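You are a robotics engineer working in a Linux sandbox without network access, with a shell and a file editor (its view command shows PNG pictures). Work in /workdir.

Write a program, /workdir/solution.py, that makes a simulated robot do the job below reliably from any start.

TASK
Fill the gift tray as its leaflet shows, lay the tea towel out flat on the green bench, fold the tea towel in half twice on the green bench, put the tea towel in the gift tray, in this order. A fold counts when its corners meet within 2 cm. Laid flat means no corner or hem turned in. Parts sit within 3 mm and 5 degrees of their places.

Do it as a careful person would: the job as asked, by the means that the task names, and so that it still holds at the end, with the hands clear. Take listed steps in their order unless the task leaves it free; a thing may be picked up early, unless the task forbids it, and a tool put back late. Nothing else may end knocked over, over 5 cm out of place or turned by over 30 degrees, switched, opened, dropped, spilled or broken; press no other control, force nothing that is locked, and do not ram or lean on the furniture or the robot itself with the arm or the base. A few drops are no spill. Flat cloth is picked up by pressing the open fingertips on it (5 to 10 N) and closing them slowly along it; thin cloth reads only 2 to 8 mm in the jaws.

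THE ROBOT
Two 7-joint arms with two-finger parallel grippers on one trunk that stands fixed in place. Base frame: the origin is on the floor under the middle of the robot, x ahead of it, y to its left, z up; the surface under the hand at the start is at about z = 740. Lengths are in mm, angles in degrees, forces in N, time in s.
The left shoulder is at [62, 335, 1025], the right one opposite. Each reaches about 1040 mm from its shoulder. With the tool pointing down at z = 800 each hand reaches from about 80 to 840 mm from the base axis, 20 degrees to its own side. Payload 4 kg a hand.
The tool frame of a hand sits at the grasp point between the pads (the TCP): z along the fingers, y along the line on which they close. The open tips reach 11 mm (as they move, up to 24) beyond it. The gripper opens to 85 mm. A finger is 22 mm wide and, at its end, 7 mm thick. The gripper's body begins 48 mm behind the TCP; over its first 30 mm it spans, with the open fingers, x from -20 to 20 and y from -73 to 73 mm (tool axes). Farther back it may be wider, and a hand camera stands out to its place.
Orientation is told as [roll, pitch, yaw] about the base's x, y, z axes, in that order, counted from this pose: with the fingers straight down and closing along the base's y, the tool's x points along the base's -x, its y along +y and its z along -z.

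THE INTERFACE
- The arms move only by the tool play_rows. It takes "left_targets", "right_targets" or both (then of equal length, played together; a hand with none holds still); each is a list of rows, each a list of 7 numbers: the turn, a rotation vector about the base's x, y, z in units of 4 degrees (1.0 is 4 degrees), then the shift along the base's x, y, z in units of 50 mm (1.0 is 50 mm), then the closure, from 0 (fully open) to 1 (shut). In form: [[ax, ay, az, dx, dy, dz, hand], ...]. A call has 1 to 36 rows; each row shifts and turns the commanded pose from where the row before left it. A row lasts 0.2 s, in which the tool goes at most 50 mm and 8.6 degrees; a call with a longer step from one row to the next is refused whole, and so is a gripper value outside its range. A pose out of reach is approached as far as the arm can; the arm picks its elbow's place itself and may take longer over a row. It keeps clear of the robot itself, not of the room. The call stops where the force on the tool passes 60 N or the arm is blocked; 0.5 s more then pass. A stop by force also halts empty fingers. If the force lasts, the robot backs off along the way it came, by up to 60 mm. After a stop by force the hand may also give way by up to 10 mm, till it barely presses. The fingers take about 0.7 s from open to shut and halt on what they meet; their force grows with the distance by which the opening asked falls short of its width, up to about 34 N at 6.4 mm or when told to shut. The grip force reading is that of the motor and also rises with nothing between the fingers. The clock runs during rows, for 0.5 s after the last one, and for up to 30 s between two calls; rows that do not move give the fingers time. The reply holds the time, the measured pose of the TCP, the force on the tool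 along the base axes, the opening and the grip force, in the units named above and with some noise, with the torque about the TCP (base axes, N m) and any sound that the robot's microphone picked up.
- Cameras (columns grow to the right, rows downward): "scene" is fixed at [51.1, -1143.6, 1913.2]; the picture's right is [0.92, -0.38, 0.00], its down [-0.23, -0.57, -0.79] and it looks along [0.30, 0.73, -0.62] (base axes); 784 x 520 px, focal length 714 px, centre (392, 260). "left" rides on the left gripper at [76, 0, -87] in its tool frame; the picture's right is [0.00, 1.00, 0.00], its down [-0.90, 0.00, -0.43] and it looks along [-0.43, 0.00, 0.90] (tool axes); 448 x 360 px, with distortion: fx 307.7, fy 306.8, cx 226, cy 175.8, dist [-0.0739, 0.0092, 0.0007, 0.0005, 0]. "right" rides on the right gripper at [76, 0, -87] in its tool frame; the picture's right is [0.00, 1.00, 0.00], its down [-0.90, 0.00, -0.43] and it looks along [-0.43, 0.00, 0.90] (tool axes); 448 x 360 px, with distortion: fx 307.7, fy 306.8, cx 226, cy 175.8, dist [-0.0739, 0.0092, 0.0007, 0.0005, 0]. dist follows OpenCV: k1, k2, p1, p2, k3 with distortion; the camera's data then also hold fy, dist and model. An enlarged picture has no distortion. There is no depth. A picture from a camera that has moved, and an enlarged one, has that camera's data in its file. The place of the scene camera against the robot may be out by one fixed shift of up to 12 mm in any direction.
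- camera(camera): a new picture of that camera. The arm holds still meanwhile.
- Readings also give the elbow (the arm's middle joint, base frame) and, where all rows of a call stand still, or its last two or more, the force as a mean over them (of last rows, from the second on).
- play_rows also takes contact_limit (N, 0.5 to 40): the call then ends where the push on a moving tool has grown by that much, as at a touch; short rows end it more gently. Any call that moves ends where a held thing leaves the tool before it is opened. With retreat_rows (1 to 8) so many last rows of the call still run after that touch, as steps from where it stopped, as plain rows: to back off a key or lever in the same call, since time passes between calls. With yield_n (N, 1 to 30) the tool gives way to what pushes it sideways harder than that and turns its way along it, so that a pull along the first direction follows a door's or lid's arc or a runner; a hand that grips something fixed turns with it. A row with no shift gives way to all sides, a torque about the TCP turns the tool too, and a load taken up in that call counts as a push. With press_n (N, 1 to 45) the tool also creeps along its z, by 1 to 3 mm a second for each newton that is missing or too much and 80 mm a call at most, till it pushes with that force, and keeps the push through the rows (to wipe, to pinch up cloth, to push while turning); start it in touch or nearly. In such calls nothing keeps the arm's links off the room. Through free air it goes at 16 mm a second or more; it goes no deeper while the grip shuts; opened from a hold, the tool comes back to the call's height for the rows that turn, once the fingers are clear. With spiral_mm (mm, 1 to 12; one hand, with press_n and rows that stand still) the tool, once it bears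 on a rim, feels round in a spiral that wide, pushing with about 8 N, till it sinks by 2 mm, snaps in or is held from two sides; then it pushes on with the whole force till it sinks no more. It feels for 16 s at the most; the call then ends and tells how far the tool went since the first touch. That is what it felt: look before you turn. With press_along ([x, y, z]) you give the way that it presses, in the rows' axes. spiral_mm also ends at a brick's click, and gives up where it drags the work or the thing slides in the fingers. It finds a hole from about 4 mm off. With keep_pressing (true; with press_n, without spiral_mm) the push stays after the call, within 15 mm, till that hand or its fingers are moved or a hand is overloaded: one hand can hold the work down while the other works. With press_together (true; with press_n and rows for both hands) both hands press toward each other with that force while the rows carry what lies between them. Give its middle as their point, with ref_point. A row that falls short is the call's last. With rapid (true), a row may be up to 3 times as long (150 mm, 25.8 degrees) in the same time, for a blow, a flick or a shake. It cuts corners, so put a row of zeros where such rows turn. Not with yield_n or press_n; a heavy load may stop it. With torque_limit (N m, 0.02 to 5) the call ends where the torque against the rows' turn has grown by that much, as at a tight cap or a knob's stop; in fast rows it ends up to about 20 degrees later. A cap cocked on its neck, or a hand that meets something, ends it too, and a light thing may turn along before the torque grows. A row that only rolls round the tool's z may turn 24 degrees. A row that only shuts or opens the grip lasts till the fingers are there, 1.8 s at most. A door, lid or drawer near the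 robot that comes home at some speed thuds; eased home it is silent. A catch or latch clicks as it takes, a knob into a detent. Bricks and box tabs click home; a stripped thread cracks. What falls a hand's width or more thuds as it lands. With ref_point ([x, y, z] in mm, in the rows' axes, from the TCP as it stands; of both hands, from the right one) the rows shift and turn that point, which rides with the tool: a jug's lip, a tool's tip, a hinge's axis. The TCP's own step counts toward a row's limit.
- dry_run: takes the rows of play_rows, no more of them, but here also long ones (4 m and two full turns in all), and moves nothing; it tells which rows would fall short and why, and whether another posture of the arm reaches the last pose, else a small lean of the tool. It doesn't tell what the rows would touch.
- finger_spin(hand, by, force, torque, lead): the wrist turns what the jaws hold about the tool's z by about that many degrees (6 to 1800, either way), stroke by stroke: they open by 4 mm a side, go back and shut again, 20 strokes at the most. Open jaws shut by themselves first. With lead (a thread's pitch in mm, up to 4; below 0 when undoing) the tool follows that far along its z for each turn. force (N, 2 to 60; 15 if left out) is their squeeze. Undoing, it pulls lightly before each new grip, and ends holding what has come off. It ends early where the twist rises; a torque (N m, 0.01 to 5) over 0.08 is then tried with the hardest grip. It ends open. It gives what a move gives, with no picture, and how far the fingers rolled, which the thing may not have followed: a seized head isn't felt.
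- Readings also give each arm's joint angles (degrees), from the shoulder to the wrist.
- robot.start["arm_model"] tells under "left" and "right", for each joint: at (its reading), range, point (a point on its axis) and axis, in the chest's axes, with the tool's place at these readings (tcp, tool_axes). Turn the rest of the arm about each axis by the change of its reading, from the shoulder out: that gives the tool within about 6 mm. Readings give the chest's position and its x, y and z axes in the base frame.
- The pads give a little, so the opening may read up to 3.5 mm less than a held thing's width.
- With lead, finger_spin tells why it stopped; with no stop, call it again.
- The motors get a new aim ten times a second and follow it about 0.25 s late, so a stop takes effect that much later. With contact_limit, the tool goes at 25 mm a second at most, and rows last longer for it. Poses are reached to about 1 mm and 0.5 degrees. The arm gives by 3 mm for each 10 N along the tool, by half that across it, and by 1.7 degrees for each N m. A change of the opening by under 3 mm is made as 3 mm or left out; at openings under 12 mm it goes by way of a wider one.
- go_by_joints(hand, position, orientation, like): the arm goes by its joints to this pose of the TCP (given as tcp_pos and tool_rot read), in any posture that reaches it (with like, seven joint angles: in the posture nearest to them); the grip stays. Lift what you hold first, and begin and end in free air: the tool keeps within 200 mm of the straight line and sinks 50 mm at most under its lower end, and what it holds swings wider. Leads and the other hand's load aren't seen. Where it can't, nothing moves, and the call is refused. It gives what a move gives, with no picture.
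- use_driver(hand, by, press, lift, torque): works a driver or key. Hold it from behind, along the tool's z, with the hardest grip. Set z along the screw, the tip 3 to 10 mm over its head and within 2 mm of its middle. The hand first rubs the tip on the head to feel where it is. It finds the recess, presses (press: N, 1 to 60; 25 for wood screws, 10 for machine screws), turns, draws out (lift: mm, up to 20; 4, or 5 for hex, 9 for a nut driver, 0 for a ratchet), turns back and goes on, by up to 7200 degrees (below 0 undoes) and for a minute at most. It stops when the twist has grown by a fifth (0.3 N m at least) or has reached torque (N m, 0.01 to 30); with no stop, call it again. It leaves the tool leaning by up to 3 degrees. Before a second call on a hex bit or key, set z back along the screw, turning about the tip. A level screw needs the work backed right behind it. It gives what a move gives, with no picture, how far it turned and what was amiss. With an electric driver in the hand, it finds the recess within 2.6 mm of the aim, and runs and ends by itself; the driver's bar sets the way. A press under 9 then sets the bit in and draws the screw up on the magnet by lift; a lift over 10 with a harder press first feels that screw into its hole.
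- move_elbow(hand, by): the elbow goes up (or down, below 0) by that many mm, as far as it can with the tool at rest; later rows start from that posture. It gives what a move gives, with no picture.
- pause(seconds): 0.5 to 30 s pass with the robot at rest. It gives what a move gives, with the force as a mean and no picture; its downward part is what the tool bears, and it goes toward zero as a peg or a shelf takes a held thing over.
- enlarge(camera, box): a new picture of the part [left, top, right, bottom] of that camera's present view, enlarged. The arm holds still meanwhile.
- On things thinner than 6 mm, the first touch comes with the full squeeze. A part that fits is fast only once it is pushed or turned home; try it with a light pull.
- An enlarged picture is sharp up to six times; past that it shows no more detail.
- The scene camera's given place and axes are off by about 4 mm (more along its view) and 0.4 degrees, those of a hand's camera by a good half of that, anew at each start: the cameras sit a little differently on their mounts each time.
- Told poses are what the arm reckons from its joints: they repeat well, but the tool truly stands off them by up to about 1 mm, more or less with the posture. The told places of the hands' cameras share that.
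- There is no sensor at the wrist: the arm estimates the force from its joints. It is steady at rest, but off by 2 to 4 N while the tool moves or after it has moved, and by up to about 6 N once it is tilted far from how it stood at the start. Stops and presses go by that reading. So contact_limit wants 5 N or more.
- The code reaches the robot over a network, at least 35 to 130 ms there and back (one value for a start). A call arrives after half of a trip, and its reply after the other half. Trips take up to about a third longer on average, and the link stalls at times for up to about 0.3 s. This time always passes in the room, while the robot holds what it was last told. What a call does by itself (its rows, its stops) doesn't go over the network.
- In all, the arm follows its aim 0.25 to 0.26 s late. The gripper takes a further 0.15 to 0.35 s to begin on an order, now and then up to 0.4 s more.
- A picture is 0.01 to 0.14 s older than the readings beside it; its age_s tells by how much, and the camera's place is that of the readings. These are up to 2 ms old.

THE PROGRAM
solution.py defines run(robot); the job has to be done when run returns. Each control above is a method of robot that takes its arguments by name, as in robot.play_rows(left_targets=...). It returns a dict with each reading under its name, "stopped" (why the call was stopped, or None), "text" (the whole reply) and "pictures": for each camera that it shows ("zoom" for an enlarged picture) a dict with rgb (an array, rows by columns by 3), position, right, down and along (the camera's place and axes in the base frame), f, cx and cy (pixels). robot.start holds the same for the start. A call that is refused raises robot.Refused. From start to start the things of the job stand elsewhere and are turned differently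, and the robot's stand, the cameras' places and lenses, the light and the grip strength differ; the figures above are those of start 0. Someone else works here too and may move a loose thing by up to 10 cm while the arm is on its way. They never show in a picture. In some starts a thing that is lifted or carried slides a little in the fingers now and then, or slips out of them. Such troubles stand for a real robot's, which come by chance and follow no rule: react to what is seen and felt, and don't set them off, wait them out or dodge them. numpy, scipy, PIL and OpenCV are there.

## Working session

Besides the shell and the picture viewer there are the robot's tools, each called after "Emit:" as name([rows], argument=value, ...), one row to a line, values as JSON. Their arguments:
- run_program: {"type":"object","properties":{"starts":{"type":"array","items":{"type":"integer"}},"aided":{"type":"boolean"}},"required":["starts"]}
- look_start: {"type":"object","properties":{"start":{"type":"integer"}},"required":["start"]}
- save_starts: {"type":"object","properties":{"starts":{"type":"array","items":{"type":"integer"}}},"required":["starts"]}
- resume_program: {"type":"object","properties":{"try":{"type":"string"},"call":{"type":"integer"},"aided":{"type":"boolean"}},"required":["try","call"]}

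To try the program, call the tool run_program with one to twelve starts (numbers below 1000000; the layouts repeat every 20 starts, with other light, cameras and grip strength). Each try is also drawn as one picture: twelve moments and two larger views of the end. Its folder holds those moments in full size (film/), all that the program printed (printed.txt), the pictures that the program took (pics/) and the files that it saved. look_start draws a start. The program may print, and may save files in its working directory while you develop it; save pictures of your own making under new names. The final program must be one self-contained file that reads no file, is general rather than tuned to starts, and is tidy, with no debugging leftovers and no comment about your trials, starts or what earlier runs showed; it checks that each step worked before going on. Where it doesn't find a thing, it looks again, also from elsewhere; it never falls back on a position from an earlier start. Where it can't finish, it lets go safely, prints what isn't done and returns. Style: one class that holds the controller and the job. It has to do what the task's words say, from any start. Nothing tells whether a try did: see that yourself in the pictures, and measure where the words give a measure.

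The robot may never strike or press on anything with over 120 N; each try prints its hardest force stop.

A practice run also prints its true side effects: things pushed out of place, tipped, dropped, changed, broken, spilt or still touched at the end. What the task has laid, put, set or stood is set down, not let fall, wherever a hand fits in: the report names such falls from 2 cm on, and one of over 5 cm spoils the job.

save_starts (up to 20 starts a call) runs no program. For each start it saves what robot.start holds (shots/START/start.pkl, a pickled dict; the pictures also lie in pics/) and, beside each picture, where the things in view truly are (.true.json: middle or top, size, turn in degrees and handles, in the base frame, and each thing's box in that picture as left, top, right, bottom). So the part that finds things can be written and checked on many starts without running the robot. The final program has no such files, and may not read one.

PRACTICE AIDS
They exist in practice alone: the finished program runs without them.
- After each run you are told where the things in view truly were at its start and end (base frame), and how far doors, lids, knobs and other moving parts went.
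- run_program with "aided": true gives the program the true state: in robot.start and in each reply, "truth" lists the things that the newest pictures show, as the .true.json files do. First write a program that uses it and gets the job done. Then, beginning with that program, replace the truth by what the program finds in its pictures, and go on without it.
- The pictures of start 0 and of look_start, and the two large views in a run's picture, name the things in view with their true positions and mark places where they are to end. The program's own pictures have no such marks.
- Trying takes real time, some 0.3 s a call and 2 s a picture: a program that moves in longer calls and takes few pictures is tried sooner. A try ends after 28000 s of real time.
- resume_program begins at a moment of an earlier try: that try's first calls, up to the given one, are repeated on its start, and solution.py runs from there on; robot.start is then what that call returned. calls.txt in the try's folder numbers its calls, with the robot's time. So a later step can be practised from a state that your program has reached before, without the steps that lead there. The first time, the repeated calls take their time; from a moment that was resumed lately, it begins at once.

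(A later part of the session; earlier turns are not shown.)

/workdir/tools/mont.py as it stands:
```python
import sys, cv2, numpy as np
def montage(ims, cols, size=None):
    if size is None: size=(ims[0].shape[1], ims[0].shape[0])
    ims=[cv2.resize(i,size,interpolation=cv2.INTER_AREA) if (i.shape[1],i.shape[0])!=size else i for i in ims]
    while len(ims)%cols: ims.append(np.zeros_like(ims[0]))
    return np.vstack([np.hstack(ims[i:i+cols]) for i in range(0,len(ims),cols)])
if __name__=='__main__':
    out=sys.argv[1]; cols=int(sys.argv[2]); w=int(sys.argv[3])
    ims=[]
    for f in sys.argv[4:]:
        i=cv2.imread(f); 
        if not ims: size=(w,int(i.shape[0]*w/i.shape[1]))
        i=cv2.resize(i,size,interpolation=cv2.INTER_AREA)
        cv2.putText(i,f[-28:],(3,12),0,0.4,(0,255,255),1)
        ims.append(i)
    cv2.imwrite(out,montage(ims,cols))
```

```bash
cd /workdir && cat dev/20_arms.py
```

```text
class Failed(Exception):
    """A step that could not be done."""


class GiftTrayJob:
    def __init__(self, robot):
        self.robot = robot
        self.state = robot.start
        self.closure = {hand: 0.0 for hand in HANDS}
        self.mount_error = {hand: np.zeros(3) for hand in HANDS}
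        self.bench_tint = {}
        self.grid = MAP_ORIGIN + CELL * np.stack(np.indices(MAP_SHAPE), -1)
        self.places = {}
        self.placed = []
        self.load = np.zeros((0, 3))
        self.clicked = False
        self.tray = None
        self.heights = None
        self.heap = None
        self.front = None
        self.back = None
        self.zone = None
        self.spot = None
        self.steps = []
        self.done = []

    # ------------------------------------------------------------------ moving

    def call(self, control, **arguments):
        reply = getattr(self.robot, control)(**arguments)
        if "left_tcp_pos" in reply:
            self.state = reply
            self.clicked |= any(word in str(reply.get("heard", "")) for word in ("snap", "click"))
        return reply

    def position(self, hand):
        return np.array(self.state[hand + "_tcp_pos"], float)

    def axes(self, hand):
        return Rotation.from_euler("xyz", self.state[hand + "_tool_rot"], degrees=True).as_matrix() @ DOWN

    def attitude(self, hand):
        return np.array(self.state[hand + "_tool_rot"][::-1], float)

    def opening(self, hand):
        return self.state[hand + "_opening"]

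    @staticmethod
    def axes_of(attitude):
        return Rotation.from_euler("xyz", np.asarray(attitude, float)[..., ::-1], degrees=True).as_matrix() @ DOWN

    @staticmethod
    def wrap(angle):
        return (angle + 180.0) % 360.0 - 180.0

    @staticmethod
    def heading(vector):
        return np.degrees(np.arctan2(vector[1], vector[0]))

    @staticmethod
    def direction(angle):
        return np.array([np.cos(np.radians(angle)), np.sin(np.radians(angle))])

    @staticmethod
    def unit(vector):
        return np.asarray(vector, float) / max(np.linalg.norm(vector), 1e-9)

    @staticmethod
    def leftward(vector):
        return np.array([-vector[1], vector[0]], float)

    @staticmethod
    def at(point, height):
        return np.array([point[0], point[1], height], float)

    @staticmethod
    def other(hand):
        return "right" if hand == "left" else "left"

    def tip(self, hand):
        """Where the shut fingertips are."""
        return self.position(hand) + self.tip_length(0.0) * self.axes(hand)[:, 2]

    def pose(self, tip, attitude, opening=0.0):
        """The pose that has the middle between the fingertips at this point."""
        return np.asarray(tip, float) - self.tip_length(opening) * self.axes_of(attitude)[:, 2], np.asarray(attitude, float)

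    def leaning(self, yaw, lean):
        """The attitude of a hand whose wrist leans from over the fingertips; lean is a level vector as long as the angle."""
        turn = Rotation.from_rotvec(self.at(self.leftward(lean), 0.0), degrees=True)
        return (turn * Rotation.from_euler("z", yaw, degrees=True)).as_euler("xyz", degrees=True)[::-1]

    def upright(self, hand):
        """A hand's attitude as the yaw and the lean that leaning takes."""
        axes = self.axes(hand)
        lean = -self.unit(axes[:2, 2]) * np.degrees(np.arccos(min(-axes[2, 2], 1.0)))
        return self.heading(-(self.axes_of(self.leaning(0.0, -lean)) @ DOWN @ axes)[:, 0]), lean

    def free_yaw(self, hand, position, yaw):
        """The yaw counted from the middle of the range that the last joint has at this place."""
        middle = self.heading(position[:2] - SHOULDER[hand][:2]) + (192.0 if hand == "left" else -192.0)
        return self.wrap(yaw - middle)

    def yaw_change(self, hand, position, yaw):
        """The turn that leads to this yaw at this place and keeps the last joint in its range."""
        here, now = self.position(hand), self.attitude(hand)[0]
        swing = self.wrap(self.heading(position[:2] - SHOULDER[hand][:2]) - self.heading(here[:2] - SHOULDER[hand][:2]))
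        joint = self.state[hand + "_joint angles"][6] * (-1.0 if hand == "left" else 1.0)
        turns = self.wrap(yaw - now) + np.array([0.0, -360.0, 360.0])
        return turns[np.argmin(np.maximum(np.abs(joint + turns - swing), 160.0) + 0.01 * np.abs(turns))]

    def reaches(self, hand, position, attitude):
        """Whether the arm has this pose well within its range."""
        wrist = position - WRIST * self.axes_of(attitude)[:, 2] - SHOULDER[hand]
        return 258.0 < np.linalg.norm(wrist) < 715.0 and abs(self.free_yaw(hand, position, attitude[0])) < 145.0

    def play(self, paths, still=0, **options):
        """Takes each hand through its list of (position, attitude) poses, one pose a row."""
        rows = {}
        for hand, path in paths.items():
            position, axes, rows[hand] = self.position(hand), self.axes(hand), []
            for target, attitude in path:
                turned = self.axes_of(attitude)
                turn = np.degrees(Rotation.from_matrix(turned @ axes.T).as_rotvec())
                rows[hand].append([*(turn / 4.0), *((target - position) / 50.0), self.closure[hand]])
                position, axes = target, turned
            rows[hand] += [[0.0] * 6 + [self.closure[hand]]] * still
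        return self.play_rows(rows, **options)

    def play_rows(self, rows, **options):
        count = len(next(iter(rows.values())))
        size = int(np.ceil(count / np.ceil(count / 36)))
        for first in range(0, count, size):
            targets = {hand + "_targets": np.array(part[first:first + size], float).tolist() for hand, part in rows.items()}
            reply = self.call("play_rows", **targets, **options)
            if reply["stopped"]:
                break
        return reply

    def move(self, goals, step=45.0, still=0, **options):
        """Moves the hands together on straight lines; a goal is (position, attitude), None keeps either."""
        spans, count = {}, 1
        for hand, (position, attitude) in goals.items():
            here, now = self.position(hand), self.attitude(hand)
            position = here if position is None else np.asarray(position, float)
            turn = np.zeros(3)
            if attitude is not None:
                turn = np.array([self.yaw_change(hand, position, attitude[0]), *(np.array(attitude[1:]) - now[1:])])
            spans[hand] = here, position - here, now, turn
            sweep = np.hypot(abs(turn[0]) + 0.5 * abs(turn[2]), np.abs(turn[1:]).sum())
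            count = max(count, int(np.ceil(max(np.linalg.norm(position - here) / step, sweep / 8.0))))
        parts = np.arange(1, count + 1) / count
        paths = {hand: [(here + part * shift, now + part * turn) for part in parts] for hand, (here, shift, now, turn) in spans.items()}
        return self.play(paths, still, **options)

    def go(self, hand, position=None, attitude=None, **options):
        return self.move({hand: (position, attitude)}, **options)

    def shift(self, hand, by, **options):
        return self.go(hand, self.position(hand) + by, **options)

    def settle(self, *hands):
        return self.play({hand: [] for hand in hands}, still=2)

    def set_opening(self, hands, width, rows=1):
        """Takes the fingers to this width, in as many rows."""
        target = float(np.clip(1.0 - width / FULL_OPENING, 0.0, 1.0))
        steps = {hand: np.linspace(1.0 - min(self.opening(hand) / FULL_OPENING, 1.0), target, rows + 1)[1:] for hand in hands}
        self.closure.update({hand: target for hand in hands})
        return self.play_rows({hand: [[0.0] * 6 + [value] for value in steps[hand]] for hand in hands})
```

Emit:
resume_program(try="015_start7", call=294, aided=true)

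```text
start 7: the program ran to its end; ended at 602 s after 162 calls; force stops 0; side effects: none; picture: runs/094_start7/film.png
truly, at the start (base frame, mm): gift tray middle [419.0, 304.0, 755.0], turned -96.0 degrees; candle tin middle [538.0, 96.0, 761.0], turned -69.0 degrees; match jar middle [608.0, 135.0, 769.0], turned -74.0 degrees; beeswax votive middle [452.0, 69.0, 765.0], turned 117.0 degrees; tin lid middle [286.0, 15.0, 746.0], turned -87.0 degrees; jar cork middle [370.0, 39.0, 751.0], turned 32.0 degrees; tea towel middle [380.0, -123.0, 761.0], its own corners [[476.0, -21.0, 751.0], [485.0, -76.0, 746.0], [312.0, -248.0, 741.0], [407.0, -42.0, 762.0]], 21% lying open; green bench top [588.0, -244.0, 740.0], turned -90.0 degrees; gift tray top [422.0, 342.0, 744.0], turned -96.0 degrees; gift tray leaflet middle [761.0, 136.0, 873.0], turned -94.0 degrees
truly, at the end (base frame, mm): gift tray middle [419.0, 304.0, 755.0], turned -96.0 degrees; candle tin middle [491.0, 201.0, 769.0], turned -69.0 degrees; match jar middle [406.0, 209.0, 777.0], turned -74.0 degrees; beeswax votive middle [325.0, 217.0, 773.0], turned 117.0 degrees; tin lid middle [491.0, 201.0, 787.0], turned -87.0 degrees; jar cork middle [406.0, 209.0, 808.0], turned 32.0 degrees; tea towel middle [455.0, 34.0, 746.0], its own corners [[362.0, 106.0, 751.0], [366.0, 108.0, 751.0], [355.0, 108.0, 741.0], [359.0, 103.0, 754.0]], 25% lying open; green bench top [588.0, -244.0, 740.0], turned -90.0 degrees; gift tray top [423.0, 342.0, 744.0], turned -96.0 degrees; yellow t-shirt middle [472.0, -568.0, 775.0], its own corners (two of the hem, then the upper outer ends) [[392.0, -564.0, 743.0], [468.0, -546.0, 742.0], [490.0, -667.0, 741.0], [412.0, -496.0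, 743.0]], the middle of its top edge [565.0, -621.0, 742.0], 17% lying open; gift tray leaflet middle [761.0, 136.0, 873.0], turned -94.0 degrees
trying again: a layer of the towel stayed behind
```

```bash
cd /workdir && grep "^# R" runs/094_start7/log.txt | cut -c1-260; ls runs/094_start7
```

```text
# R view TRUE [[301,116,741],[584,106,747],[586,-319,741],[297,-315,741]] open 0.98 top 750 d [283,289,431,425,520,510]
# R folded? 0 [432. 289. 435. 289.] gaps [8. 7. 2. 3.] 1.007 [1.0, 1.0, 1.0, 1.0]
# R folded? 0 [432. 289. 435. 289.] gaps [8. 7. 2. 3.] 1.007 [1.0, 1.0, 1.0, 1.0]
# R STATE 4 378 folds s0 ['diagonal', 'hem']
# R ironed 12 [70.3, 69.6] [[559, 72, 792], [561, -281, 792]] TRUE [[300,110,741],[588,112,747],[601,-321,741],[305,-323,741]] open 1.0 top 747 d [288,296,433,433,526,519]
# R view TRUE [[300,110,741],[588,112,747],[601,-321,741],[305,-323,741]] open 1.0 top 747 d [288,296,433,433,526,519]
# R folded? 0 [433. 290. 436. 291.] gaps [4. 2. 2. 3.] 1.01 [1.0, 1.0, 1.0, 1.0]
# R folded? 0 [433. 290. 436. 291.] gaps [4. 2. 2. 3.] 1.01 [1.0, 1.0, 1.0, 1.0]
# R STATE 16 394 folds 0 ['diagonal', 'hem', 'smooth']
# R pinched 26 [2.9, 1.9] [[574, 94, 741], [321, 91, 741]] TRUE [[303,90,753],[580,95,751],[603,-314,741],[308,-317,741]] open 0.97 top 759 d [277,295,407,410,503,494]
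# R stretched 253 30 [] [] TRUE [[391,-210,1212],[390,67,1208],[405,84,779],[374,-202,781]] open 0.04 top 1217 d [277,288,431,430,524,505]
# R meet [[358.0, 90.0], [360.0, -205.0]] [-87.  13.] [-85.   6.]
# R meet [[358.0, 91.0], [361.0, -208.0]] [-25.   3.] [-24.  -6.]
# R down mates [358.  91.] [ 361. -208.] 44 [2.4, 1.9] [[383, 69, 747], [385, -184, 748]] TRUE [[385,-200,760],[382,75,758],[350,90,745],[362,-205,752]] open 0.51 top 764 d [275,295,25,38,292,281]
# R free 48 [41.5, 42.0] [[363, 69, 806], [365, -184, 805]] TRUE [[369,-199,746],[369,86,749],[350,89,744],[361,-206,746]] open 0.51 top 758 d [285,295,11,20,289,292]
# R view TRUE [[369,-199,746],[369,86,749],[350,89,744],[361,-206,746]] open 0.51 top 758 d [285,295,11,20,289,292]
# R folded? 1 [301. 217. 300. 212.] gaps [6. 1. 2. 3.] 1.015 [0.96, 0.97, 0.98, 0.92]
# R folded? 1 [301. 217. 300. 212.] gaps [6. 1. 2. 3.] 1.015 [0.96, 0.97, 0.98, 0.92]
# R STATE 52 449 folds s1 ['hem', 'smooth', 'fold']
# R lifted 60 [0.0] [[357, -188, 799]] TRUE [[365,-199,743],[369,86,749],[350,89,741],[362,-209,742]] open 0.51 top 758 d [285,298,10,21,288,295]
# R lifted 68 [0.0] [[347, 72, 800]] TRUE [[365,-196,743],[367,96,748],[357,96,741],[362,-202,741]] open 0.51 top 754 d [292,298,7,12,292,298]
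# R brushed 74 [0.0, 0.0] [[346, 97, 798], [358, -213, 798]] TRUE [[365,-196,743],[367,96,748],[357,96,741],[362,-202,741]] open 0.51 top 754 d [292,298,7,12,292,298]
# R brushed 80 [0.0, 0.0] [[346, 96, 791], [359, -212, 791]] TRUE [[365,-196,743],[367,97,749],[357,96,741],[362,-202,741]] open 0.51 top 754 d [293,298,7,13,292,299]
# R view TRUE [[365,-196,743],[367,97,749],[357,96,741],[362,-202,741]] open 0.51 top 754 d [293,298,7,13,292,299]
# R folded? 1 [300. 217. 295. 213.] gaps [2. 3. 1. 1.] 1.014 [0.99, 0.99, 0.99, 0.99]
# R folded? 1 [300. 217. 295. 213.] gaps [2. 3. 1. 1.] 1.014 [0.99, 0.99, 0.99, 0.99]
# R STATE 84 490 folds 1 ['smooth', 'fold', 'press']
# R pinched 95 [4.3, 7.2] [[384, -160, 742], [558, -154, 742]] TRUE [[371,-162,747],[363,90,749],[353,89,741],[371,-161,752]] open 0.45 top 764 d [252,251,5,13,252,251]
# R meet [[352.0, 100.0], [570.0, 103.0]] [-4. 61.] [-7. 58.]
# R meet [[351.0, 99.0], [570.0, 102.0]] [-1. 11.] [-1. 13.]
# R down mates [351.  99.] [570. 102.] 108 [4.0, 6.8] [[374, 52, 755], [548, 55, 756]] TRUE [[362,53,760],[361,97,749],[351,96,741],[361,56,764]] open 0.27 top 775 d [45,47,5,13,48,44]
# R free 112 [22.1, 22.1] [[374, 73, 817], [547, 76, 818]] TRUE [[359,91,757],[362,97,751],[351,96,741],[354,82,752]] open 0.27 top 764 d [9,18,11,15,19,17]
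# R view TRUE [[359,91,757],[362,97,751],[351,96,741],[354,82,752]] open 0.27 top 764 d [9,18,11,15,19,17]
# R folded? 2 [147. 214. 147. 221.] gaps [1. 4. 2. 1.] 1.021 [0.97, 0.99, 1.0, 1.0]
# R folded? 2 [147. 214. 147. 221.] gaps [1. 4. 2. 1.] 1.021 [0.97, 0.99, 1.0, 1.0]
# R STATE 116 532 folds s2 ['fold', 'press', 'fold']
# R brushed 122 [0.0, 0.0] [[368, 103, 801], [551, 107, 801]] TRUE [[359,92,756],[362,97,751],[351,96,741],[353,83,752]] open 0.27 top 760 d [8,17,12,15,17,17]
# R brushed 128 [0.0, 0.0] [[368, 102, 796], [552, 107, 796]] TRUE [[361,110,751],[366,112,751],[354,112,741],[356,108,754]] open 0.26 top 756 d [5,14,6,16,12,11]
# R brushed pat 134 [0.0, 0.0] [[365, 84, 794], [555, 89, 794]] TRUE [[361,110,751],[366,112,751],[355,112,741],[356,108,753]] open 0.26 top 756 d [5,13,6,15,12,11]
# R view TRUE [[361,110,751],[366,112,751],[355,112,741],[356,108,753]] open 0.26 top 756 d [5,13,6,15,12,11]
# R folded? 2 [147. 214. 147. 222.] gaps [1. 2. 3. 2.] 1.022 [1.0, 1.0, 1.0, 0.99]
# R folded? 2 [147. 214. 147. 222.] gaps [1. 2. 3. 2.] 1.022 [1.0, 1.0, 1.0, 0.99]
# R STATE 138 567 folds 2 ['press', 'fold', 'press']
# R pinched 148 [14.4] [[506, 49, 742]] TRUE [[363,110,751],[368,112,751],[356,112,741],[358,108,753]] open 0.21 top 776 d [5,13,6,16,12,11]
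# R behind 237 296 TRUE [[361,109,751],[366,112,751],[354,112,741],[356,107,753]] open 0.21 top 819 d [6,13,6,16,13,11]
# R down 155 [13.9] [[507, 49, 744]] TRUE [[363,109,751],[367,111,751],[356,111,741],[360,106,754]] open 0.23 top 776 d [4,14,5,15,12,9]
# R free 158 [85.2] [[541, 48, 783]] TRUE [[362,106,751],[366,108,751],[355,108,741],[359,103,754]] open 0.25 top 769 d [4,14,5,15,12,9]
# R TROUBLE 158 a layer of the towel stayed behind
# R view TRUE [[362,106,751],[366,108,751],[355,108,741],[359,103,754]] open 0.25 top 769 d [4,14,5,15,12,9]
# R END TRUE [[362,106,751],[366,108,751],[355,108,741],[359,103,754]] open 0.25 top 769 d [4,14,5,15,12,9]
001_shape.jpg
001_shape.pkl
002_ironed.jpg
003_ironed.jpg
004_shape.jpg
004_shape.pkl
005_corner.jpg
006_corner.jpg
007_pinched.jpg
008_pinched.jpg
009_corner.jpg
010_corner.jpg
011_corner.jpg
012_corner.jpg
013_down.jpg
014_down.jpg
015_free.jpg
016_free.jpg
017_shape.jpg
017_shape.pkl
018_lifted.jpg
019_lifted.jpg
020_brushed.jpg
021_brushed.jpg
022_brushed.jpg
023_brushed.jpg
024_shape.jpg
024_shape.pkl
025_corner.jpg
026_corner.jpg
027_pinched.jpg
028_pinched.jpg
029_corner.jpg
030_corner.jpg
031_corner.jpg
032_corner.jpg
033_down.jpg
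034_down.jpg
035_free.jpg
036_free.jpg
037_shape.jpg
037_shape.pkl
038_brushed.jpg
039_brushed.jpg
040_brushed.jpg
041_brushed.jpg
042_brushed.jpg
043_brushed.jpg
044_shape.jpg
044_shape.pkl
045_corner.jpg
046_pinched.jpg
047_corner.jpg
048_down.jpg
049_free.jpg
050_shape.jpg
050_shape.pkl
calls.txt
film
film.png
log.txt
pics
printed.txt
solution.py
```

```bash
cd /workdir && python3 tools/mont.py /tmp/m.jpg 3 448 runs/094_start7/044_shape.jpg runs/094_start7/045_corner.jpg runs/094_start7/046_pinched.jpg runs/094_start7/047_corner.jpg runs/094_start7/048_down.jpg runs/094_start7/049_free.jpg; grep -A22 "R STATE 138" runs/094_start7/log.txt | cut -c1-250
```

```text
# R STATE 138 567 folds 2 ['press', 'fold', 'press']
[139 t568]  R p[450.1 -254.7 1120.8] a[90 8 0] F[-0.2 0.7 0.1] o84.8 g0.1 j3=-45 j7=-118 ey=-370 
[140 t571]  R p[379.4 -620.8 1099.5] a[90 0 0] F[-1.0 0.3 1.0] o84.8 g0.1 j3=-33 j7=-57 ey=-456 
[141 t576]  L p[537.1 43.9 970.9] a[88 0 4] F[1.2 0.0 0.1] o85.2 g0.0 j3=-23 j7=53 ey=246 
[142 t578]  L p[538.4 45.3 862.3] a[88 0 4] F[0.2 -0.2 1.1] o85.2 g0.2 j3=-21 j7=51 ey=235 
# saved 045_corner
# corner [569.9  98.9] [570.6 103.9] true minus seen [[-205.0, 8.0, 11.0], [-210.0, 6.0, 11.0]]
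[144 t580]  L p[538.6 50.0 787.0] a[88 0 4] F[3.2 0.6 -0.6] o82.3 g0.1 j3=-20 j7=50 ey=227 
[145 t581]  L p[539.0 49.1 756.9] a[88 0 4] F[1.5 -1.0 0.8] o82.3 g0.0 j3=-19 j7=50 ey=224 
[146 t582] {'press_n': 8, 'press_along': [0.0, 0.0, -1.0]} L p[541.5 48.9 753.2] a[89 0 4] F[2.3 1.4 6.2] o83.5 g2.0 j3=-19 j7=50 ey=222 
[147 t585] {'press_n': 8, 'press_along': [0.0, 0.0, -1.0]} L p[507.5 48.8 766.5] a[88 0 4] F[-0.1 -0.5 12.0] o14.4 g22.5 j3=-20 j7=48 ey=224 
# saved 046_pinched
# R pinched 148 [14.4] [[506, 49, 742]] TRUE [[363,110,751],[368,112,751],[356,112,741],[358,108,753]] open 0.21 top 776 d [5,13,6,16,12,11]
[149 t586]  L p[499.8 50.6 791.2] a[88 0 0] F[1.3 -2.0 0.8] o13.9 g21.9 j3=-18 j7=45 ey=224 
[150 t587]  L p[481.4 49.0 812.6] a[88 0 0] F[1.6 -0.4 1.1] o13.9 g21.5 j3=-19 j7=44 ey=228 
[151 t588]  L p[481.2 48.8 812.8] a[88 0 0] F[1.7 -0.4 1.1] o13.9 g21.6 j3=-19 j7=44 ey=228 
# saved 047_corner
# corner [521.7  78.3] None true minus seen None
# R behind 237 296 TRUE [[361,109,751],[366,112,751],[354,112,741],[356,107,753]] open 0.21 top 819 d [6,13,6,16,13,11]
[153 t590]  L p[506.1 48.8 772.3] a[88 0 0] F[1.3 0.4 0.1] o13.9 g21.9 j3=-18 j7=45 ey=219 
[154 t591] {'press_n': 8, 'press_along': [0.0, 0.0, -1.0]} L p[506.8 48.9 768.4] a[88 0 0] F[0.5 1.4 5.0] o13.9 g22.1 j3=-18 j7=44 ey=218 
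# saved 048_down
# R down 155 [13.9] [[507, 49, 744]] TRUE [[363,109,751],[367,111,751],[356,111,741],[360,106,754]] open 0.23 top 776 d [4,14,5,15,12,9]
```

View /tmp/m.jpg

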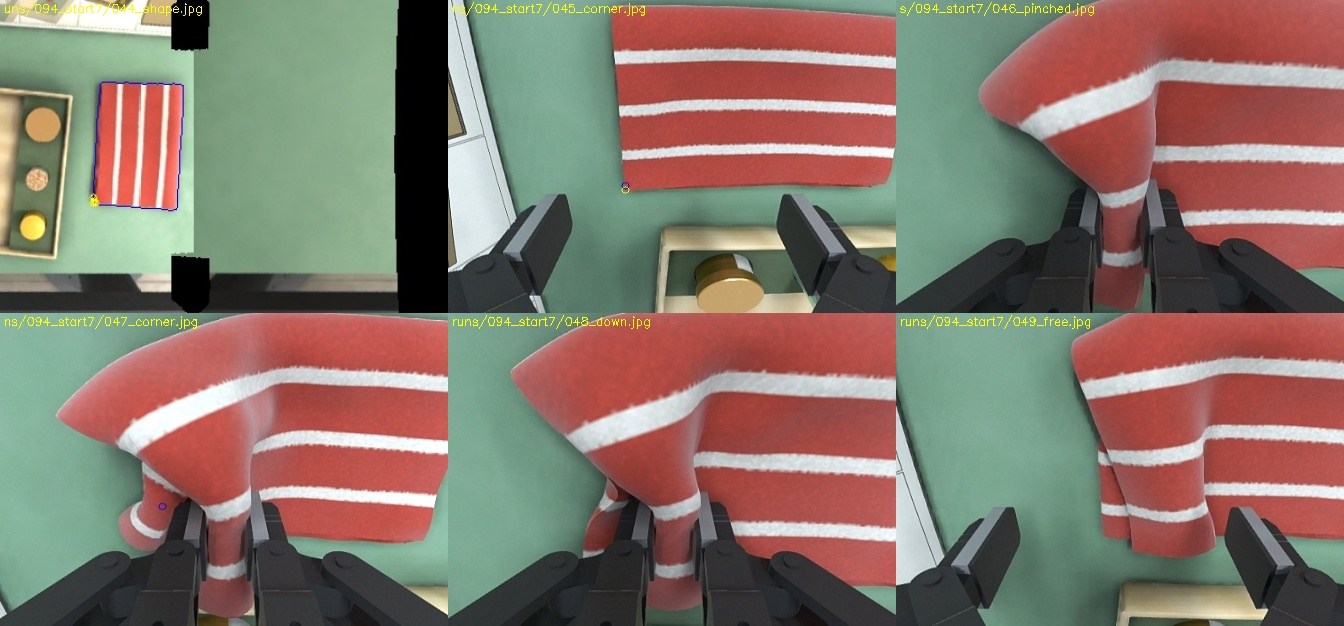

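```bash
cd /workdir && for f in $(grep -l "R behind\|R packet" runs/0[6-9]*/log.txt); do echo "== $f"; grep "^# R" $f | grep -B3 -A8 "R behind" | grep -v "folded?\|R view\|R STATE" | cut -c1-200 | sed 's/open [0-9.]* //' ; done 2>/dev/null | tail -150
```

```text
# R behind 0.11 0.29 TRUE [[346,116,799],[346,126,796],[297,162,742],[349,133,810]] top 820 d [10,90,20,81,88,16]
# R packet 20 [4.8] [[470, 95, 1023]] TRUE [[462,106,1037],[462,116,1035],[410,102,857],[468,123,1048]] top 1054 d [10,201,21,186,187,16]
# R down 31 [4.8] [[380, 377, 749]] TRUE [[364,393,758],[366,399,757],[470,352,745],[372,406,771]] top 782 d [6,115,20,115,114,17]
# R free 34 [84.8] [[339, 381, 786]] TRUE [[336,416,754],[338,421,758],[461,354,745],[337,412,754]] top 775 d [7,137,4,141,140,10]
# R in tray 1.0 1.06 [[-77.0, -95.0], [-100.0, 95.0], [47.0, 116.0], [62.0, -99.0]]
== runs/087_start137/log.txt
# R pinched 420 [16.0] [[407, 40, 743]] TRUE [[392,73,760],[407,76,745],[406,79,743],[392,73,753]] top 775 d [21,18,7,4,23,17]
# R behind 0 323 TRUE [[418,67,807],[433,70,793],[432,74,791],[416,66,801]] top 818 d [21,20,6,5,22,19]
# R packet 427 [14.8] [[521, 11, 1002]] TRUE [[513,43,1025],[526,47,1008],[525,51,1006],[510,42,1019]] top 1032 d [22,22,7,5,24,20]
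# R down 437 [15.2] [[456, 480, 751]] TRUE [[435,509,770],[515,426,752],[454,520,753],[434,506,762]] top 780 d [117,26,9,112,28,114]
# R free 440 [85.2] [[419, 482, 790]] TRUE [[411,509,751],[512,426,751],[444,516,748],[409,512,747]] top 775 d [131,35,5,113,34,134]
# R in tray 1.0 0.99 [[-63.0, -76.0], [-87.0, 93.0], [65.0, 120.0], [80.0, -85.0]]
# R END TRUE [[411,509,751],[512,426,751],[444,516,748],[409,512,747]] top 775 d [131,35,5,113,34,134]
== runs/087_start138/log.txt
# R pinched 397 [6.1] [[402, 56, 743]] TRUE [[391,84,747],[381,82,771],[399,10,768],[392,85,741]] top 789 d [26,80,6,74,77,32]
# R behind 0 423 TRUE [[416,90,793],[407,87,817],[434,11,815],[417,91,786]] top 825 d [26,87,7,81,84,33]
# R packet 404 [5.3] [[516, 83, 1002]] TRUE [[507,112,1006],[503,110,1032],[637,18,854],[505,112,998]] top 1036 d [26,217,8,241,221,34]
# R down 415 [5.3] [[370, 443, 749]] TRUE [[368,474,752],[357,473,776],[530,306,777],[369,475,745]] top 787 d [26,236,7,240,235,33]
# R free 418 [84.7] [[330, 445, 792]] TRUE [[331,465,745],[313,464,746],[530,303,776],[350,466,745]] top 791 d [18,245,19,272,258,37]
# R in tray 0.969 1.18 [[-77.0, -82.0], [-113.0, 122.0], [103.0, 144.0], [59.0, -29.0]]
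# R END TRUE [[331,465,745],[313,464,746],[530,303,776],[350,466,745]] top 791 d [18,245,19,272,258,37]
== runs/087_start139/log.txt
# R pinched 404 [11.6] [[420, 66, 743]] TRUE [[414,85,754],[416,102,743],[415,95,745],[401,95,756]] top 778 d [20,18,17,7,13,21]
# R behind 33 525 TRUE [[441,84,801],[444,103,787],[443,94,793],[430,96,805]] top 825 d [24,18,17,11,13,24]
# R packet 411 [8.8] [[536, 61, 1002]] TRUE [[537,80,1016],[535,100,1000],[536,90,1008],[527,92,1023]] top 1036 d [26,18,17,13,13,26]
# R down 422 [8.8] [[453, 312, 748]] TRUE [[447,331,761],[444,349,745],[446,341,754],[433,341,765]] top 784 d [24,17,18,12,12,24]
# R free 425 [85.3] [[415, 308, 788]] TRUE [[414,326,747],[441,351,745],[429,341,745],[413,345,755]] top 777 d [37,19,21,16,21,30]
# R in tray 0.996 1.03 [[88.0, 56.0], [97.0, -106.0], [-52.0, -145.0], [-77.0, 81.0]]
# R END TRUE [[414,326,747],[441,351,745],[429,341,745],[413,345,755]] top 777 d [37,19,21,16,21,30]
== runs/087_start147/log.txt
# R pinched 396 [6.1] [[407, 46, 742]] TRUE [[396,72,750],[391,71,741],[407,77,774],[411,85,777]] top 779 d [10,9,34,37,27,43]
# R behind 0 505 TRUE [[424,72,796],[419,72,785],[435,75,820],[438,83,822]] top 825 d [12,9,32,39,27,43]
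# R packet 403 [5.6] [[523, 38, 1002]] TRUE [[518,65,1012],[510,66,1003],[534,68,1033],[538,76,1034]] top 1045 d [12,9,32,38,27,43]
# R down 414 [5.6] [[400, 375, 750]] TRUE [[392,401,758],[388,402,746],[403,405,782],[407,410,787]] top 793 d [13,8,34,39,27,46]
# R free 417 [85.1] [[360, 379, 790]] TRUE [[350,411,749],[369,412,745],[369,426,759],[365,428,761]] top 793 d [19,5,26,20,26,23]
# R in tray 0.992 1.09 [[-76.0, -85.0], [-111.0, 120.0], [42.0, 133.0], [65.0, -97.0]]
# R END TRUE [[350,411,749],[369,412,745],[369,426,759],[365,428,761]] top 793 d [19,5,26,20,26,23]
== runs/087_start149/log.txt
# R pinched 438 [11.2] [[355, 10, 744]] TRUE [[339,45,755],[341,44,745],[347,45,766],[361,59,763]] top 771 d [10,20,27,22,14,31]
# R behind 29 427 TRUE [[371,48,803],[371,47,790],[376,46,814],[392,55,804]] top 820 d [13,21,22,25,12,26]
# R packet 445 [5.5] [[472, 18, 1001]] TRUE [[467,54,1018],[462,52,1006],[475,52,1026],[489,60,1013]] top 1033 d [13,21,23,24,11,29]
# R down 456 [5.5] [[391, 415, 755]] TRUE [[386,451,771],[385,450,759],[392,449,782],[408,459,773]] top 788 d [12,21,23,24,13,28]
# R free 459 [85.2] [[350, 417, 790]] TRUE [[334,454,749],[355,446,745],[353,461,757],[369,465,767]] top 778 d [23,19,41,19,22,32]
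# R in tray 1.0 1.17 [[-76.0, -83.0], [-92.0, 131.0], [64.0, 130.0], [73.0, -93.0]]
# R END TRUE [[334,454,749],[355,446,745],[353,461,757],[369,465,767]] top 778 d [23,19,41,19,22,32]
== runs/087_start151/log.txt
# R pinched 442 [9.2] [[428, 35, 743]] TRUE [[425,73,752],[424,75,759],[423,62,753],[425,75,744]] top 783 d [7,16,8,14,11,15]
# R behind 0 330 TRUE [[454,72,797],[451,74,804],[450,61,799],[455,73,786]] top 827 d [8,18,11,14,12,18]
# R packet 449 [8.5] [[545, 31, 1002]] TRUE [[548,68,1010],[547,70,1019],[545,57,1014],[546,70,999]] top 1036 d [9,20,11,14,12,20]
# R down 461 [8.5] [[501, 376, 748]] TRUE [[501,413,757],[498,415,764],[497,403,760],[501,413,747]] top 786 d [8,17,10,13,11,17]
# R free 464 [84.9] [[462, 377, 789]] TRUE [[468,417,745],[462,420,752],[448,405,747],[473,423,746]] top 774 d [10,31,8,21,23,13]
# R in tray 1.0 1.05 [[-69.0, -76.0], [-91.0, 113.0], [59.0, 133.0], [78.0, -94.0]]
# R END TRUE [[468,417,745],[462,420,752],[448,405,747],[473,423,746]] top 774 d [10,31,8,21,23,13]
== runs/088_start7/log.txt
# R pinched 123 [10.8] [[407, 44, 743]] TRUE [[404,85,775],[391,75,751],[398,76,743],[386,74,763]] top 781 d [29,23,24,11,34,13]
# R behind 35 379 TRUE [[437,89,818],[414,77,795],[422,80,785],[415,78,809]] top 826 d [35,25,26,13,37,14]
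# R packet 130 [10.0] [[523, 54, 1003]] TRUE [[538,97,1029],[508,86,1011],[512,88,1000],[513,87,1027]] top 1043 d [37,27,27,12,40,17]
# R down 141 [10.0] [[401, 368, 749]] TRUE [[418,408,780],[391,404,753],[398,404,745],[391,403,770]] top 788 d [38,26,29,11,41,17]
# R free 144 [85.2] [[362, 372, 790]] TRUE [[372,412,763],[376,412,746],[375,412,745],[372,402,745]] top 775 d [17,10,21,1,18,11]
# R ironed 150 [80.8] [[377, 383, 794]] TRUE [[353,421,745],[371,415,746],[374,416,745],[335,402,745]] top 774 d [19,41,26,3,22,38]
# R in tray 1.0 1.16 [[-74.0, -84.0], [-86.0, 119.0], [69.0, 144.0], [81.0, -87.0]]
# R END TRUE [[353,421,745],[371,415,746],[374,416,745],[335,402,745]] top 774 d [19,41,26,3,22,38]
== runs/090_start144/log.txt
# R pinched 398 [9.7] [[419, 160, 744]] TRUE [[412,185,759],[414,188,743],[413,190,750],[413,187,752]] top 776 d [16,4,7,7,10,9]
# R behind 0 428 TRUE [[439,186,804],[442,190,787],[441,191,795],[440,188,797]] top 820 d [18,4,7,8,10,10]
# R packet 405 [8.4] [[537, 162, 1002]] TRUE [[536,187,1019],[534,192,1001],[535,193,1010],[535,190,1012]] top 1035 d [19,4,8,9,11,11]
# R down 414 [8.4] [[395, 386, 752]] TRUE [[389,411,768],[391,415,753],[391,417,759],[390,414,761]] top 786 d [16,4,8,6,11,8]
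# R free 417 [46.1] [[375, 385, 802]] TRUE [[332,410,764],[353,418,745],[346,418,745],[339,413,748]] top 772 d [29,9,18,7,25,15]
# R drawn 423 [0.0] [[553, 389, 813]] TRUE [[360,415,758],[362,423,745],[357,422,746],[356,417,749]] top 772 d [15,6,10,5,14,9]
# R in tray 1.0 1.08 [[-65.0, -93.0], [-73.0, 102.0], [75.0, 120.0], [89.0, -95.0]]
# R END TRUE [[360,415,758],[362,423,745],[357,422,746],[356,417,749]] top 772 d [15,6,10,5,14,9]
== runs/090_start145/log.txt
# R pinched 535 [15.6] [[468, 154, 743]] TRUE [[463,187,743],[466,146,785],[458,190,750],[460,187,741]] top 785 d [59,10,4,57,9,60]
# R behind 0 331 TRUE [[494,185,789],[495,142,830],[485,184,791],[491,177,781]] top 830 d [59,14,12,58,9,60]
# R packet 542 [13.7] [[583, 134, 1002]] TRUE [[585,170,1003],[591,126,1046],[576,167,1009],[579,161,996]] top 1046 d [62,15,13,57,11,62]
# R down 551 [13.7] [[434, 402, 746]] TRUE [[532,292,745],[440,395,787],[424,432,746],[531,386,749]] top 811 d [144,117,94,57,177,99]
# R free 554 [45.6] [[416, 402, 799]] TRUE [[532,292,745],[413,391,776],[373,412,749],[531,386,749]] top 812 d [158,160,94,53,199,121]
# R drawn 560 [0.0] [[593, 392, 813]] TRUE [[543,285,757],[417,395,775],[402,419,748],[555,382,745]] top 792 d [168,157,98,39,195,142]
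# R in tray 0.99 1.01 [[-56.0, -86.0], [-102.0, 122.0], [88.0, 120.0], [-6.0, -83.0]]
# R END TRUE [[543,285,757],[417,395,775],[402,419,748],[555,382,745]] top 792 d [168,157,98,39,195,142]
== runs/090_start148/log.txt
# R pinched 420 [15.3] [[428, 153, 743]] TRUE [[425,172,741],[420,159,778],[425,177,763],[424,172,747]] top 782 d [40,17,6,24,23,34]
# R behind 0 294 TRUE [[451,170,779],[447,154,823],[452,172,808],[448,171,786]] top 827 d [47,22,8,24,29,41]
# R packet 427 [13.2] [[543, 133, 1001]] TRUE [[535,158,990],[547,137,1037],[552,155,1022],[536,158,998]] top 1041 d [53,29,8,24,36,46]
# R down 436 [12.9] [[380, 368, 751]] TRUE [[364,388,746],[375,373,786],[381,391,773],[367,388,749]] top 791 d [44,28,4,23,32,41]
# R free 439 [45.9] [[363, 369, 802]] TRUE [[355,389,745],[349,381,776],[361,393,757],[349,390,745]] top 788 d [33,17,6,25,14,32]
# R drawn 445 [0.0] [[540, 364, 813]] TRUE [[359,397,745],[364,389,768],[376,401,747],[359,399,748]] top 776 d [25,17,4,27,18,23]
# R in tray 0.998 1.04 [[-43.0, -88.0], [-65.0, 113.0], [64.0, 146.0], [91.0, -90.0]]
# R END TRUE [[359,397,745],[364,389,768],[376,401,747],[359,399,748]] top 776 d [25,17,4,27,18,23]
== runs/090_start152/log.txt
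# R pinched 357 [8.0] [[445, 177, 743]] TRUE [[439,206,765],[436,200,741],[442,200,748],[439,212,760]] top 783 d [25,17,8,9,18,23]
# R behind 0 443 TRUE [[466,204,811],[464,195,781],[468,198,793],[467,210,806]] top 828 d [31,18,8,13,19,29]
# R packet 364 [7.2] [[562, 168, 1002]] TRUE [[565,196,1026],[556,187,997],[561,191,1007],[564,202,1021]] top 1042 d [32,18,8,12,20,29]
# R down 373 [7.7] [[307, 443, 752]] TRUE [[303,472,775],[301,464,747],[305,466,756],[303,478,770]] top 792 d [29,19,8,10,20,27]
# R free 376 [45.6] [[288, 443, 803]] TRUE [[242,469,753],[298,461,745],[282,472,745],[263,480,745]] top 770 d [57,21,25,19,41,40]
# R drawn 382 [0.0] [[469, 429, 813]] TRUE [[273,470,771],[326,448,745],[290,476,745],[279,482,756]] top 773 d [63,17,20,46,32,59]
# R in tray 1.0 1.1 [[-78.0, -87.0], [-79.0, 113.0], [57.0, 121.0], [87.0, -98.0]]
# R END TRUE [[273,470,771],[326,448,745],[290,476,745],[279,482,756]] top 773 d [63,17,20,46,32,59]
== runs/090_start156/log.txt
# R pinched 591 [7.6] [[397, 202, 743]] TRUE [[392,224,755],[394,218,756],[395,220,757],[391,223,762]] top 777 d [6,7,7,2,5,8]
# R behind 0 460 TRUE [[419,225,800],[420,219,800],[421,221,801],[418,224,807]] top 822 d [6,7,7,2,5,9]
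# R packet 598 [6.7] [[514, 204, 1002]] TRUE [[513,226,1014],[515,220,1014],[516,223,1015],[515,225,1021]] top 1035 d [6,6,7,3,4,9]
# R down 607 [6.7] [[390, 431, 749]] TRUE [[387,453,761],[389,447,762],[390,450,760],[387,452,768]] top 784 d [6,9,7,4,4,8]
# R free 610 [45.6] [[370, 431, 802]] TRUE [[355,459,749],[362,452,745],[379,455,755],[351,455,754]] top 772 d [11,28,8,20,25,15]
# R drawn 616 [0.0] [[550, 418, 812]] TRUE [[376,460,747],[377,455,746],[406,457,755],[373,455,752]] top 765 d [5,33,8,30,31,7]
# R in tray 1.0 1.04 [[-60.0, -82.0], [-61.0, 123.0], [84.0, 128.0], [86.0, -92.0]]
# R END TRUE [[376,460,747],[377,455,746],[406,457,755],[373,455,752]] top 765 d [5,33,8,30,31,7]
== runs/090_start160/log.txt
# R pinched 358 [10.7] [[450, 101, 742]] TRUE [[432,134,758],[434,123,741],[442,136,754],[433,136,757]] top 776 d [20,9,2,20,11,21]
# R behind 0 389 TRUE [[458,137,803],[462,127,784],[468,142,798],[459,140,802]] top 820 d [22,10,3,21,12,22]
# R packet 365 [9.6] [[565, 118, 1002]] TRUE [[553,150,1021],[552,140,1001],[563,155,1013],[554,153,1020]] top 1036 d [22,12,3,22,14,23]
# R down 374 [9.6] [[379, 430, 748]] TRUE [[369,463,764],[366,451,751],[382,466,759],[370,466,764]] top 782 d [18,13,3,23,14,20]
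# R free 377 [46.4] [[361, 430, 802]] TRUE [[318,462,752],[360,458,745],[344,467,747],[323,462,746]] top 774 d [43,22,8,18,27,37]
# R drawn 383 [0.0] [[539, 419, 813]] TRUE [[345,462,766],[373,459,745],[350,462,745],[344,465,758]] top 768 d [35,15,9,23,22,32]
# R in tray 0.998 1.11 [[-59.0, -97.0], [-111.0, 118.0], [39.0, 135.0], [86.0, -85.0]]
# R END TRUE [[345,462,766],[373,459,745],[350,462,745],[344,465,758]] top 768 d [35,15,9,23,22,32]
== runs/090_start173/log.txt
# R pinched 421 [7.8] [[418, 150, 744]] TRUE [[412,175,746],[404,162,780],[408,177,766],[413,177,757]] top 791 d [37,10,11,21,20,29]
# R behind 0 508 TRUE [[437,177,790],[432,164,826],[435,179,810],[437,178,802]] top 835 d [39,8,12,22,20,28]
# R packet 428 [6.3] [[534, 159, 1002]] TRUE [[530,184,1005],[534,171,1041],[533,186,1024],[533,185,1016]] top 1047 d [38,8,11,23,19,29]
# R down 437 [6.3] [[431, 299, 748]] TRUE [[427,324,750],[420,311,786],[424,326,769],[427,325,762]] top 795 d [39,8,12,23,19,29]
# R free 440 [45.5] [[411, 298, 799]] TRUE [[404,331,745],[378,317,756],[378,330,754],[402,327,745]] top 770 d [32,26,4,13,28,28]
# R drawn 446 [0.0] [[591, 301, 812]] TRUE [[428,338,745],[415,325,750],[413,338,751],[412,337,745]] top 774 d [19,6,16,13,16,13]
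# R in tray 0.991 1.08 [[61.0, 75.0], [80.0, -129.0], [-53.0, -147.0], [-86.0, 76.0]]
# R END TRUE [[428,338,745],[415,325,750],[413,338,751],[412,337,745]] top 774 d [19,6,16,13,16,13]
== runs/093_start202/log.txt
# R pinched 402 [7.7] [[503, 114, 744]] TRUE [[361,181,741],[345,110,749],[375,112,767],[368,158,743]] top 792 d [73,52,24,35,75,54]
# R behind 0 389 TRUE [[353,185,741],[336,115,750],[355,119,767],[360,162,743]] top 836 d [73,49,24,26,71,53]
# R packet 409 [7.2] [[389, 140, 1002]] TRUE [[411,156,818],[342,127,844],[299,142,879],[394,162,840]] top 1045 d [79,105,28,57,128,63]
# R over 412 [7.2] [[332, 391, 912]] TRUE [[347,413,748],[291,367,754],[250,358,794],[328,421,753]] top 957 d [73,108,21,58,121,65]
# R down 419 [7.7] [[471, 389, 756]] TRUE [[342,407,745],[309,362,752],[329,350,762],[319,421,756]] top 802 d [56,72,29,25,61,60]
# R free 422 [55.7] [[493, 387, 800]] TRUE [[342,407,745],[310,363,752],[333,353,760],[320,422,755]] top 775 d [55,70,28,26,57,60]
# R in tray 1.0 1.04 [[-63.0, -93.0], [-46.0, 101.0], [79.0, 106.0], [76.0, -121.0]]
# R END TRUE [[342,407,745],[310,363,752],[333,353,760],[320,422,755]] top 775 d [55,70,28,26,57,60]
== runs/093_start207/log.txt
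# R pinched 433 [7.7] [[521, 20, 743]] TRUE [[375,70,744],[378,64,743],[372,57,744],[368,59,747]] top 781 d [7,5,13,9,13,12]
# R behind 0 461 TRUE [[362,70,744],[366,64,743],[360,56,744],[356,58,747]] top 828 d [7,5,14,10,14,12]
# R packet 440 [6.1] [[405, 25, 1001]] TRUE [[378,77,852],[404,61,838],[392,64,841],[384,82,844]] top 1040 d [34,20,11,13,22,30]
# R over 443 [6.1] [[337, 376, 913]] TRUE [[316,429,763],[346,407,749],[335,414,751],[328,434,755]] top 952 d [40,22,15,13,27,33]
# R down 450 [6.1] [[474, 361, 748]] TRUE [[322,422,747],[351,412,745],[339,419,747],[330,438,747]] top 789 d [31,21,18,14,17,33]
# R free 453 [56.0] [[498, 359, 797]] TRUE [[321,421,747],[348,412,745],[337,418,747],[328,437,747]] top 772 d [29,21,17,13,16,32]
# R in tray 1.0 1.09 [[-83.0, -102.0], [-83.0, 84.0], [62.0, 112.0], [77.0, -122.0]]
# R END TRUE [[321,421,747],[348,412,745],[337,418,747],[328,437,747]] top 772 d [29,21,17,13,16,32]
== runs/094_start7/log.txt
# R pinched 148 [14.4] [[506, 49, 742]] TRUE [[363,110,751],[368,112,751],[356,112,741],[358,108,753]] top 776 d [5,13,6,16,12,11]
# R behind 237 296 TRUE [[361,109,751],[366,112,751],[354,112,741],[356,107,753]] top 819 d [6,13,6,16,13,11]
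# R down 155 [13.9] [[507, 49, 744]] TRUE [[363,109,751],[367,111,751],[356,111,741],[360,106,754]] top 776 d [4,14,5,15,12,9]
# R free 158 [85.2] [[541, 48, 783]] TRUE [[362,106,751],[366,108,751],[355,108,741],[359,103,754]] top 769 d [4,14,5,15,12,9]
# R TROUBLE 158 a layer of the towel stayed behind
# R END TRUE [[362,106,751],[366,108,751],[355,108,741],[359,103,754]] top 769 d [4,14,5,15,12,9]
```

```bash
cd /workdir && sed -n '/def put_in_tray/,/def cloth_at/p' old/70_b090.py; ls old exp
```

```text
    def put_in_tray(self, shape):
        """Takes the packet by all four layers of its near side, and lays it down in the free room like a card."""
        self.steps.append("tray")
        a, _, _, d = corners = self.squared(shape)
        inward = -self.leftward(self.unit(a - d))
        grip = Grip(a, self.unit(a - d), 45.0, inward, 82.0, 72.0, 4.0, -1.0)
        self.park("right")
        self.pinch({"left": grip})
        start, yaw, length = self.tip("left")[:2], self.upright("left")[0], LENGTH / 2 - grip.depth + 2.0

        def swing(foot, way, floor, stops):
            for angle, lean in stops:
                out, up = (length - 4.0) * self.direction(angle)
                self.carry({"left": (self.at(foot - out * way, floor + up), self.leaning(yaw, lean * way))}, step=18.0)

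        def unhand(foot, way, floor, width):
            self.carry({"left": (self.at(foot - length * way, floor + 8.0), self.leaning(yaw, 0.0 * way))}, step=12.0, still=1)
            self.play({"left": []}, still=3, **PRESS)
            self.debug_held('down', ['left'])  #DBG
            self.spread_fingers({"left": -way}, width, **PRESS)
            self.lift(["left"], 60.0)
            self.debug_held('free', ['left'])  #DBG

        foot = start + length * inward
        for on, up in ((5.0, 35.0), (25.0, 48.0)):
            self.carry({"left": (self.at(start + on * inward, BENCH + up), (yaw, 0.0, 0.0))}, step=15.0)
        if self.cloth_at("left", start + 30.0 * grip.outward - 15.0 * inward):
            unhand(foot, inward, BENCH, FULL_OPENING)
            raise Failed("a layer of the towel stayed behind")
        swing(foot, inward, BENCH + 4.0, ((50.0, 10.0),))
        self.carry({"left": (self.at(foot - 30.0 * inward, BENCH + length + 115.0), self.leaning(yaw, 15.0 * inward))}, step=22.0, still=2)
        self.debug_held('packet', ['left'])  #DBG
        self.raise_elbow()
        along = self.direction(self.tray[2] + 90.0)
        along *= np.sign(along[0])
        aside = (self.grip_point(grip) - corners.mean(axis=0)) @ grip.outward
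        far_side = self.tray_point(COMPARTMENT[0]) + (LENGTH / 4 - 22.0) * along
        foot = far_side + (aside - 7.0) * self.leftward(along)
        yaw += self.heading(along) - self.heading(inward)
        self.carry({"left": (self.at(foot - 15.0 * along, BENCH + length + 115.0), self.leaning(yaw, 10.0 * along))}, step=25.0)
        self.raise_elbow()
        self.carry({"left": (self.at(foot - 15.0 * along, BENCH + length + 25.0), None)}, step=20.0, still=3)
        swing(foot, along, BENCH + TRAY_FLOOR + 3.0, ((76.0, 10.0), (58.0, 10.0), (35.0, 8.0), (15.0, 4.0)))
        unhand(foot, along, BENCH + TRAY_FLOOR, 46.0)
        self.draw_taut(far_side - 25.0 * along + 15.0 * self.leftward(along), 38.0 * along, yaw)
        return self.lies_in_tray()

    def draw_taut(self, point, by, yaw):
        """Drags the packet in the tray by its far side, which pulls the pleat of the grip out of its layers."""
        self.closure["left"] = 1.0
        for height, step in ((70.0, 35.0), (4 * LAYER + 5.0, 16.0)):
            self.go("left", *self.pose(self.at(point, BENCH + TRAY_FLOOR + height), (yaw, 0.0, 0.0)), step=step)
        self.play({"left": []}, still=4, **PRESS)
        self.shift("left", self.at(by, 0.0), step=6.0, still=1, **PRESS)
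        self.lift(["left"], 70.0)
        self.debug_held('drawn', ['left'])  #DBG

    def cloth_at(self, hand, point):
exp:
all.py
c1.py
c2.py
c3.py
c4.py
c5.py
c6.py
c7.py
close.py
d1.py
d2.py
d3.py
d4.py
d5.py
d6.py
d7.py
d8.py
d9.py
e1.py
e2.py
e3.py
f1.py
f2.py
f3.py
f4.py
f5.py
f6.py
f7.py
f8.py
f9.py
fill.py
g1.py
g2.py
g3.py
m1.py
m10.py
m11.py
m12.py
m2.py
m3.py
m4.py
m5.py
m6.py
m7.py
m8.py
m9.py
none.py
p1.py
prim.py
survey.py
t1.py
t2.py
t3.py
t_common.py
towel.py

old:
10_b088.py
10_b090.py
10_b093.py
60_b077.py
60_b079.py
60_b087.py
60_b088.py
60_b093.py
60_ridge.py
70_arc.py
70_b077.py
70_b079.py
70_b087.py
70_b088.py
70_b090.py
70_b093.py
70_ridge.py
70_zlay.py
```

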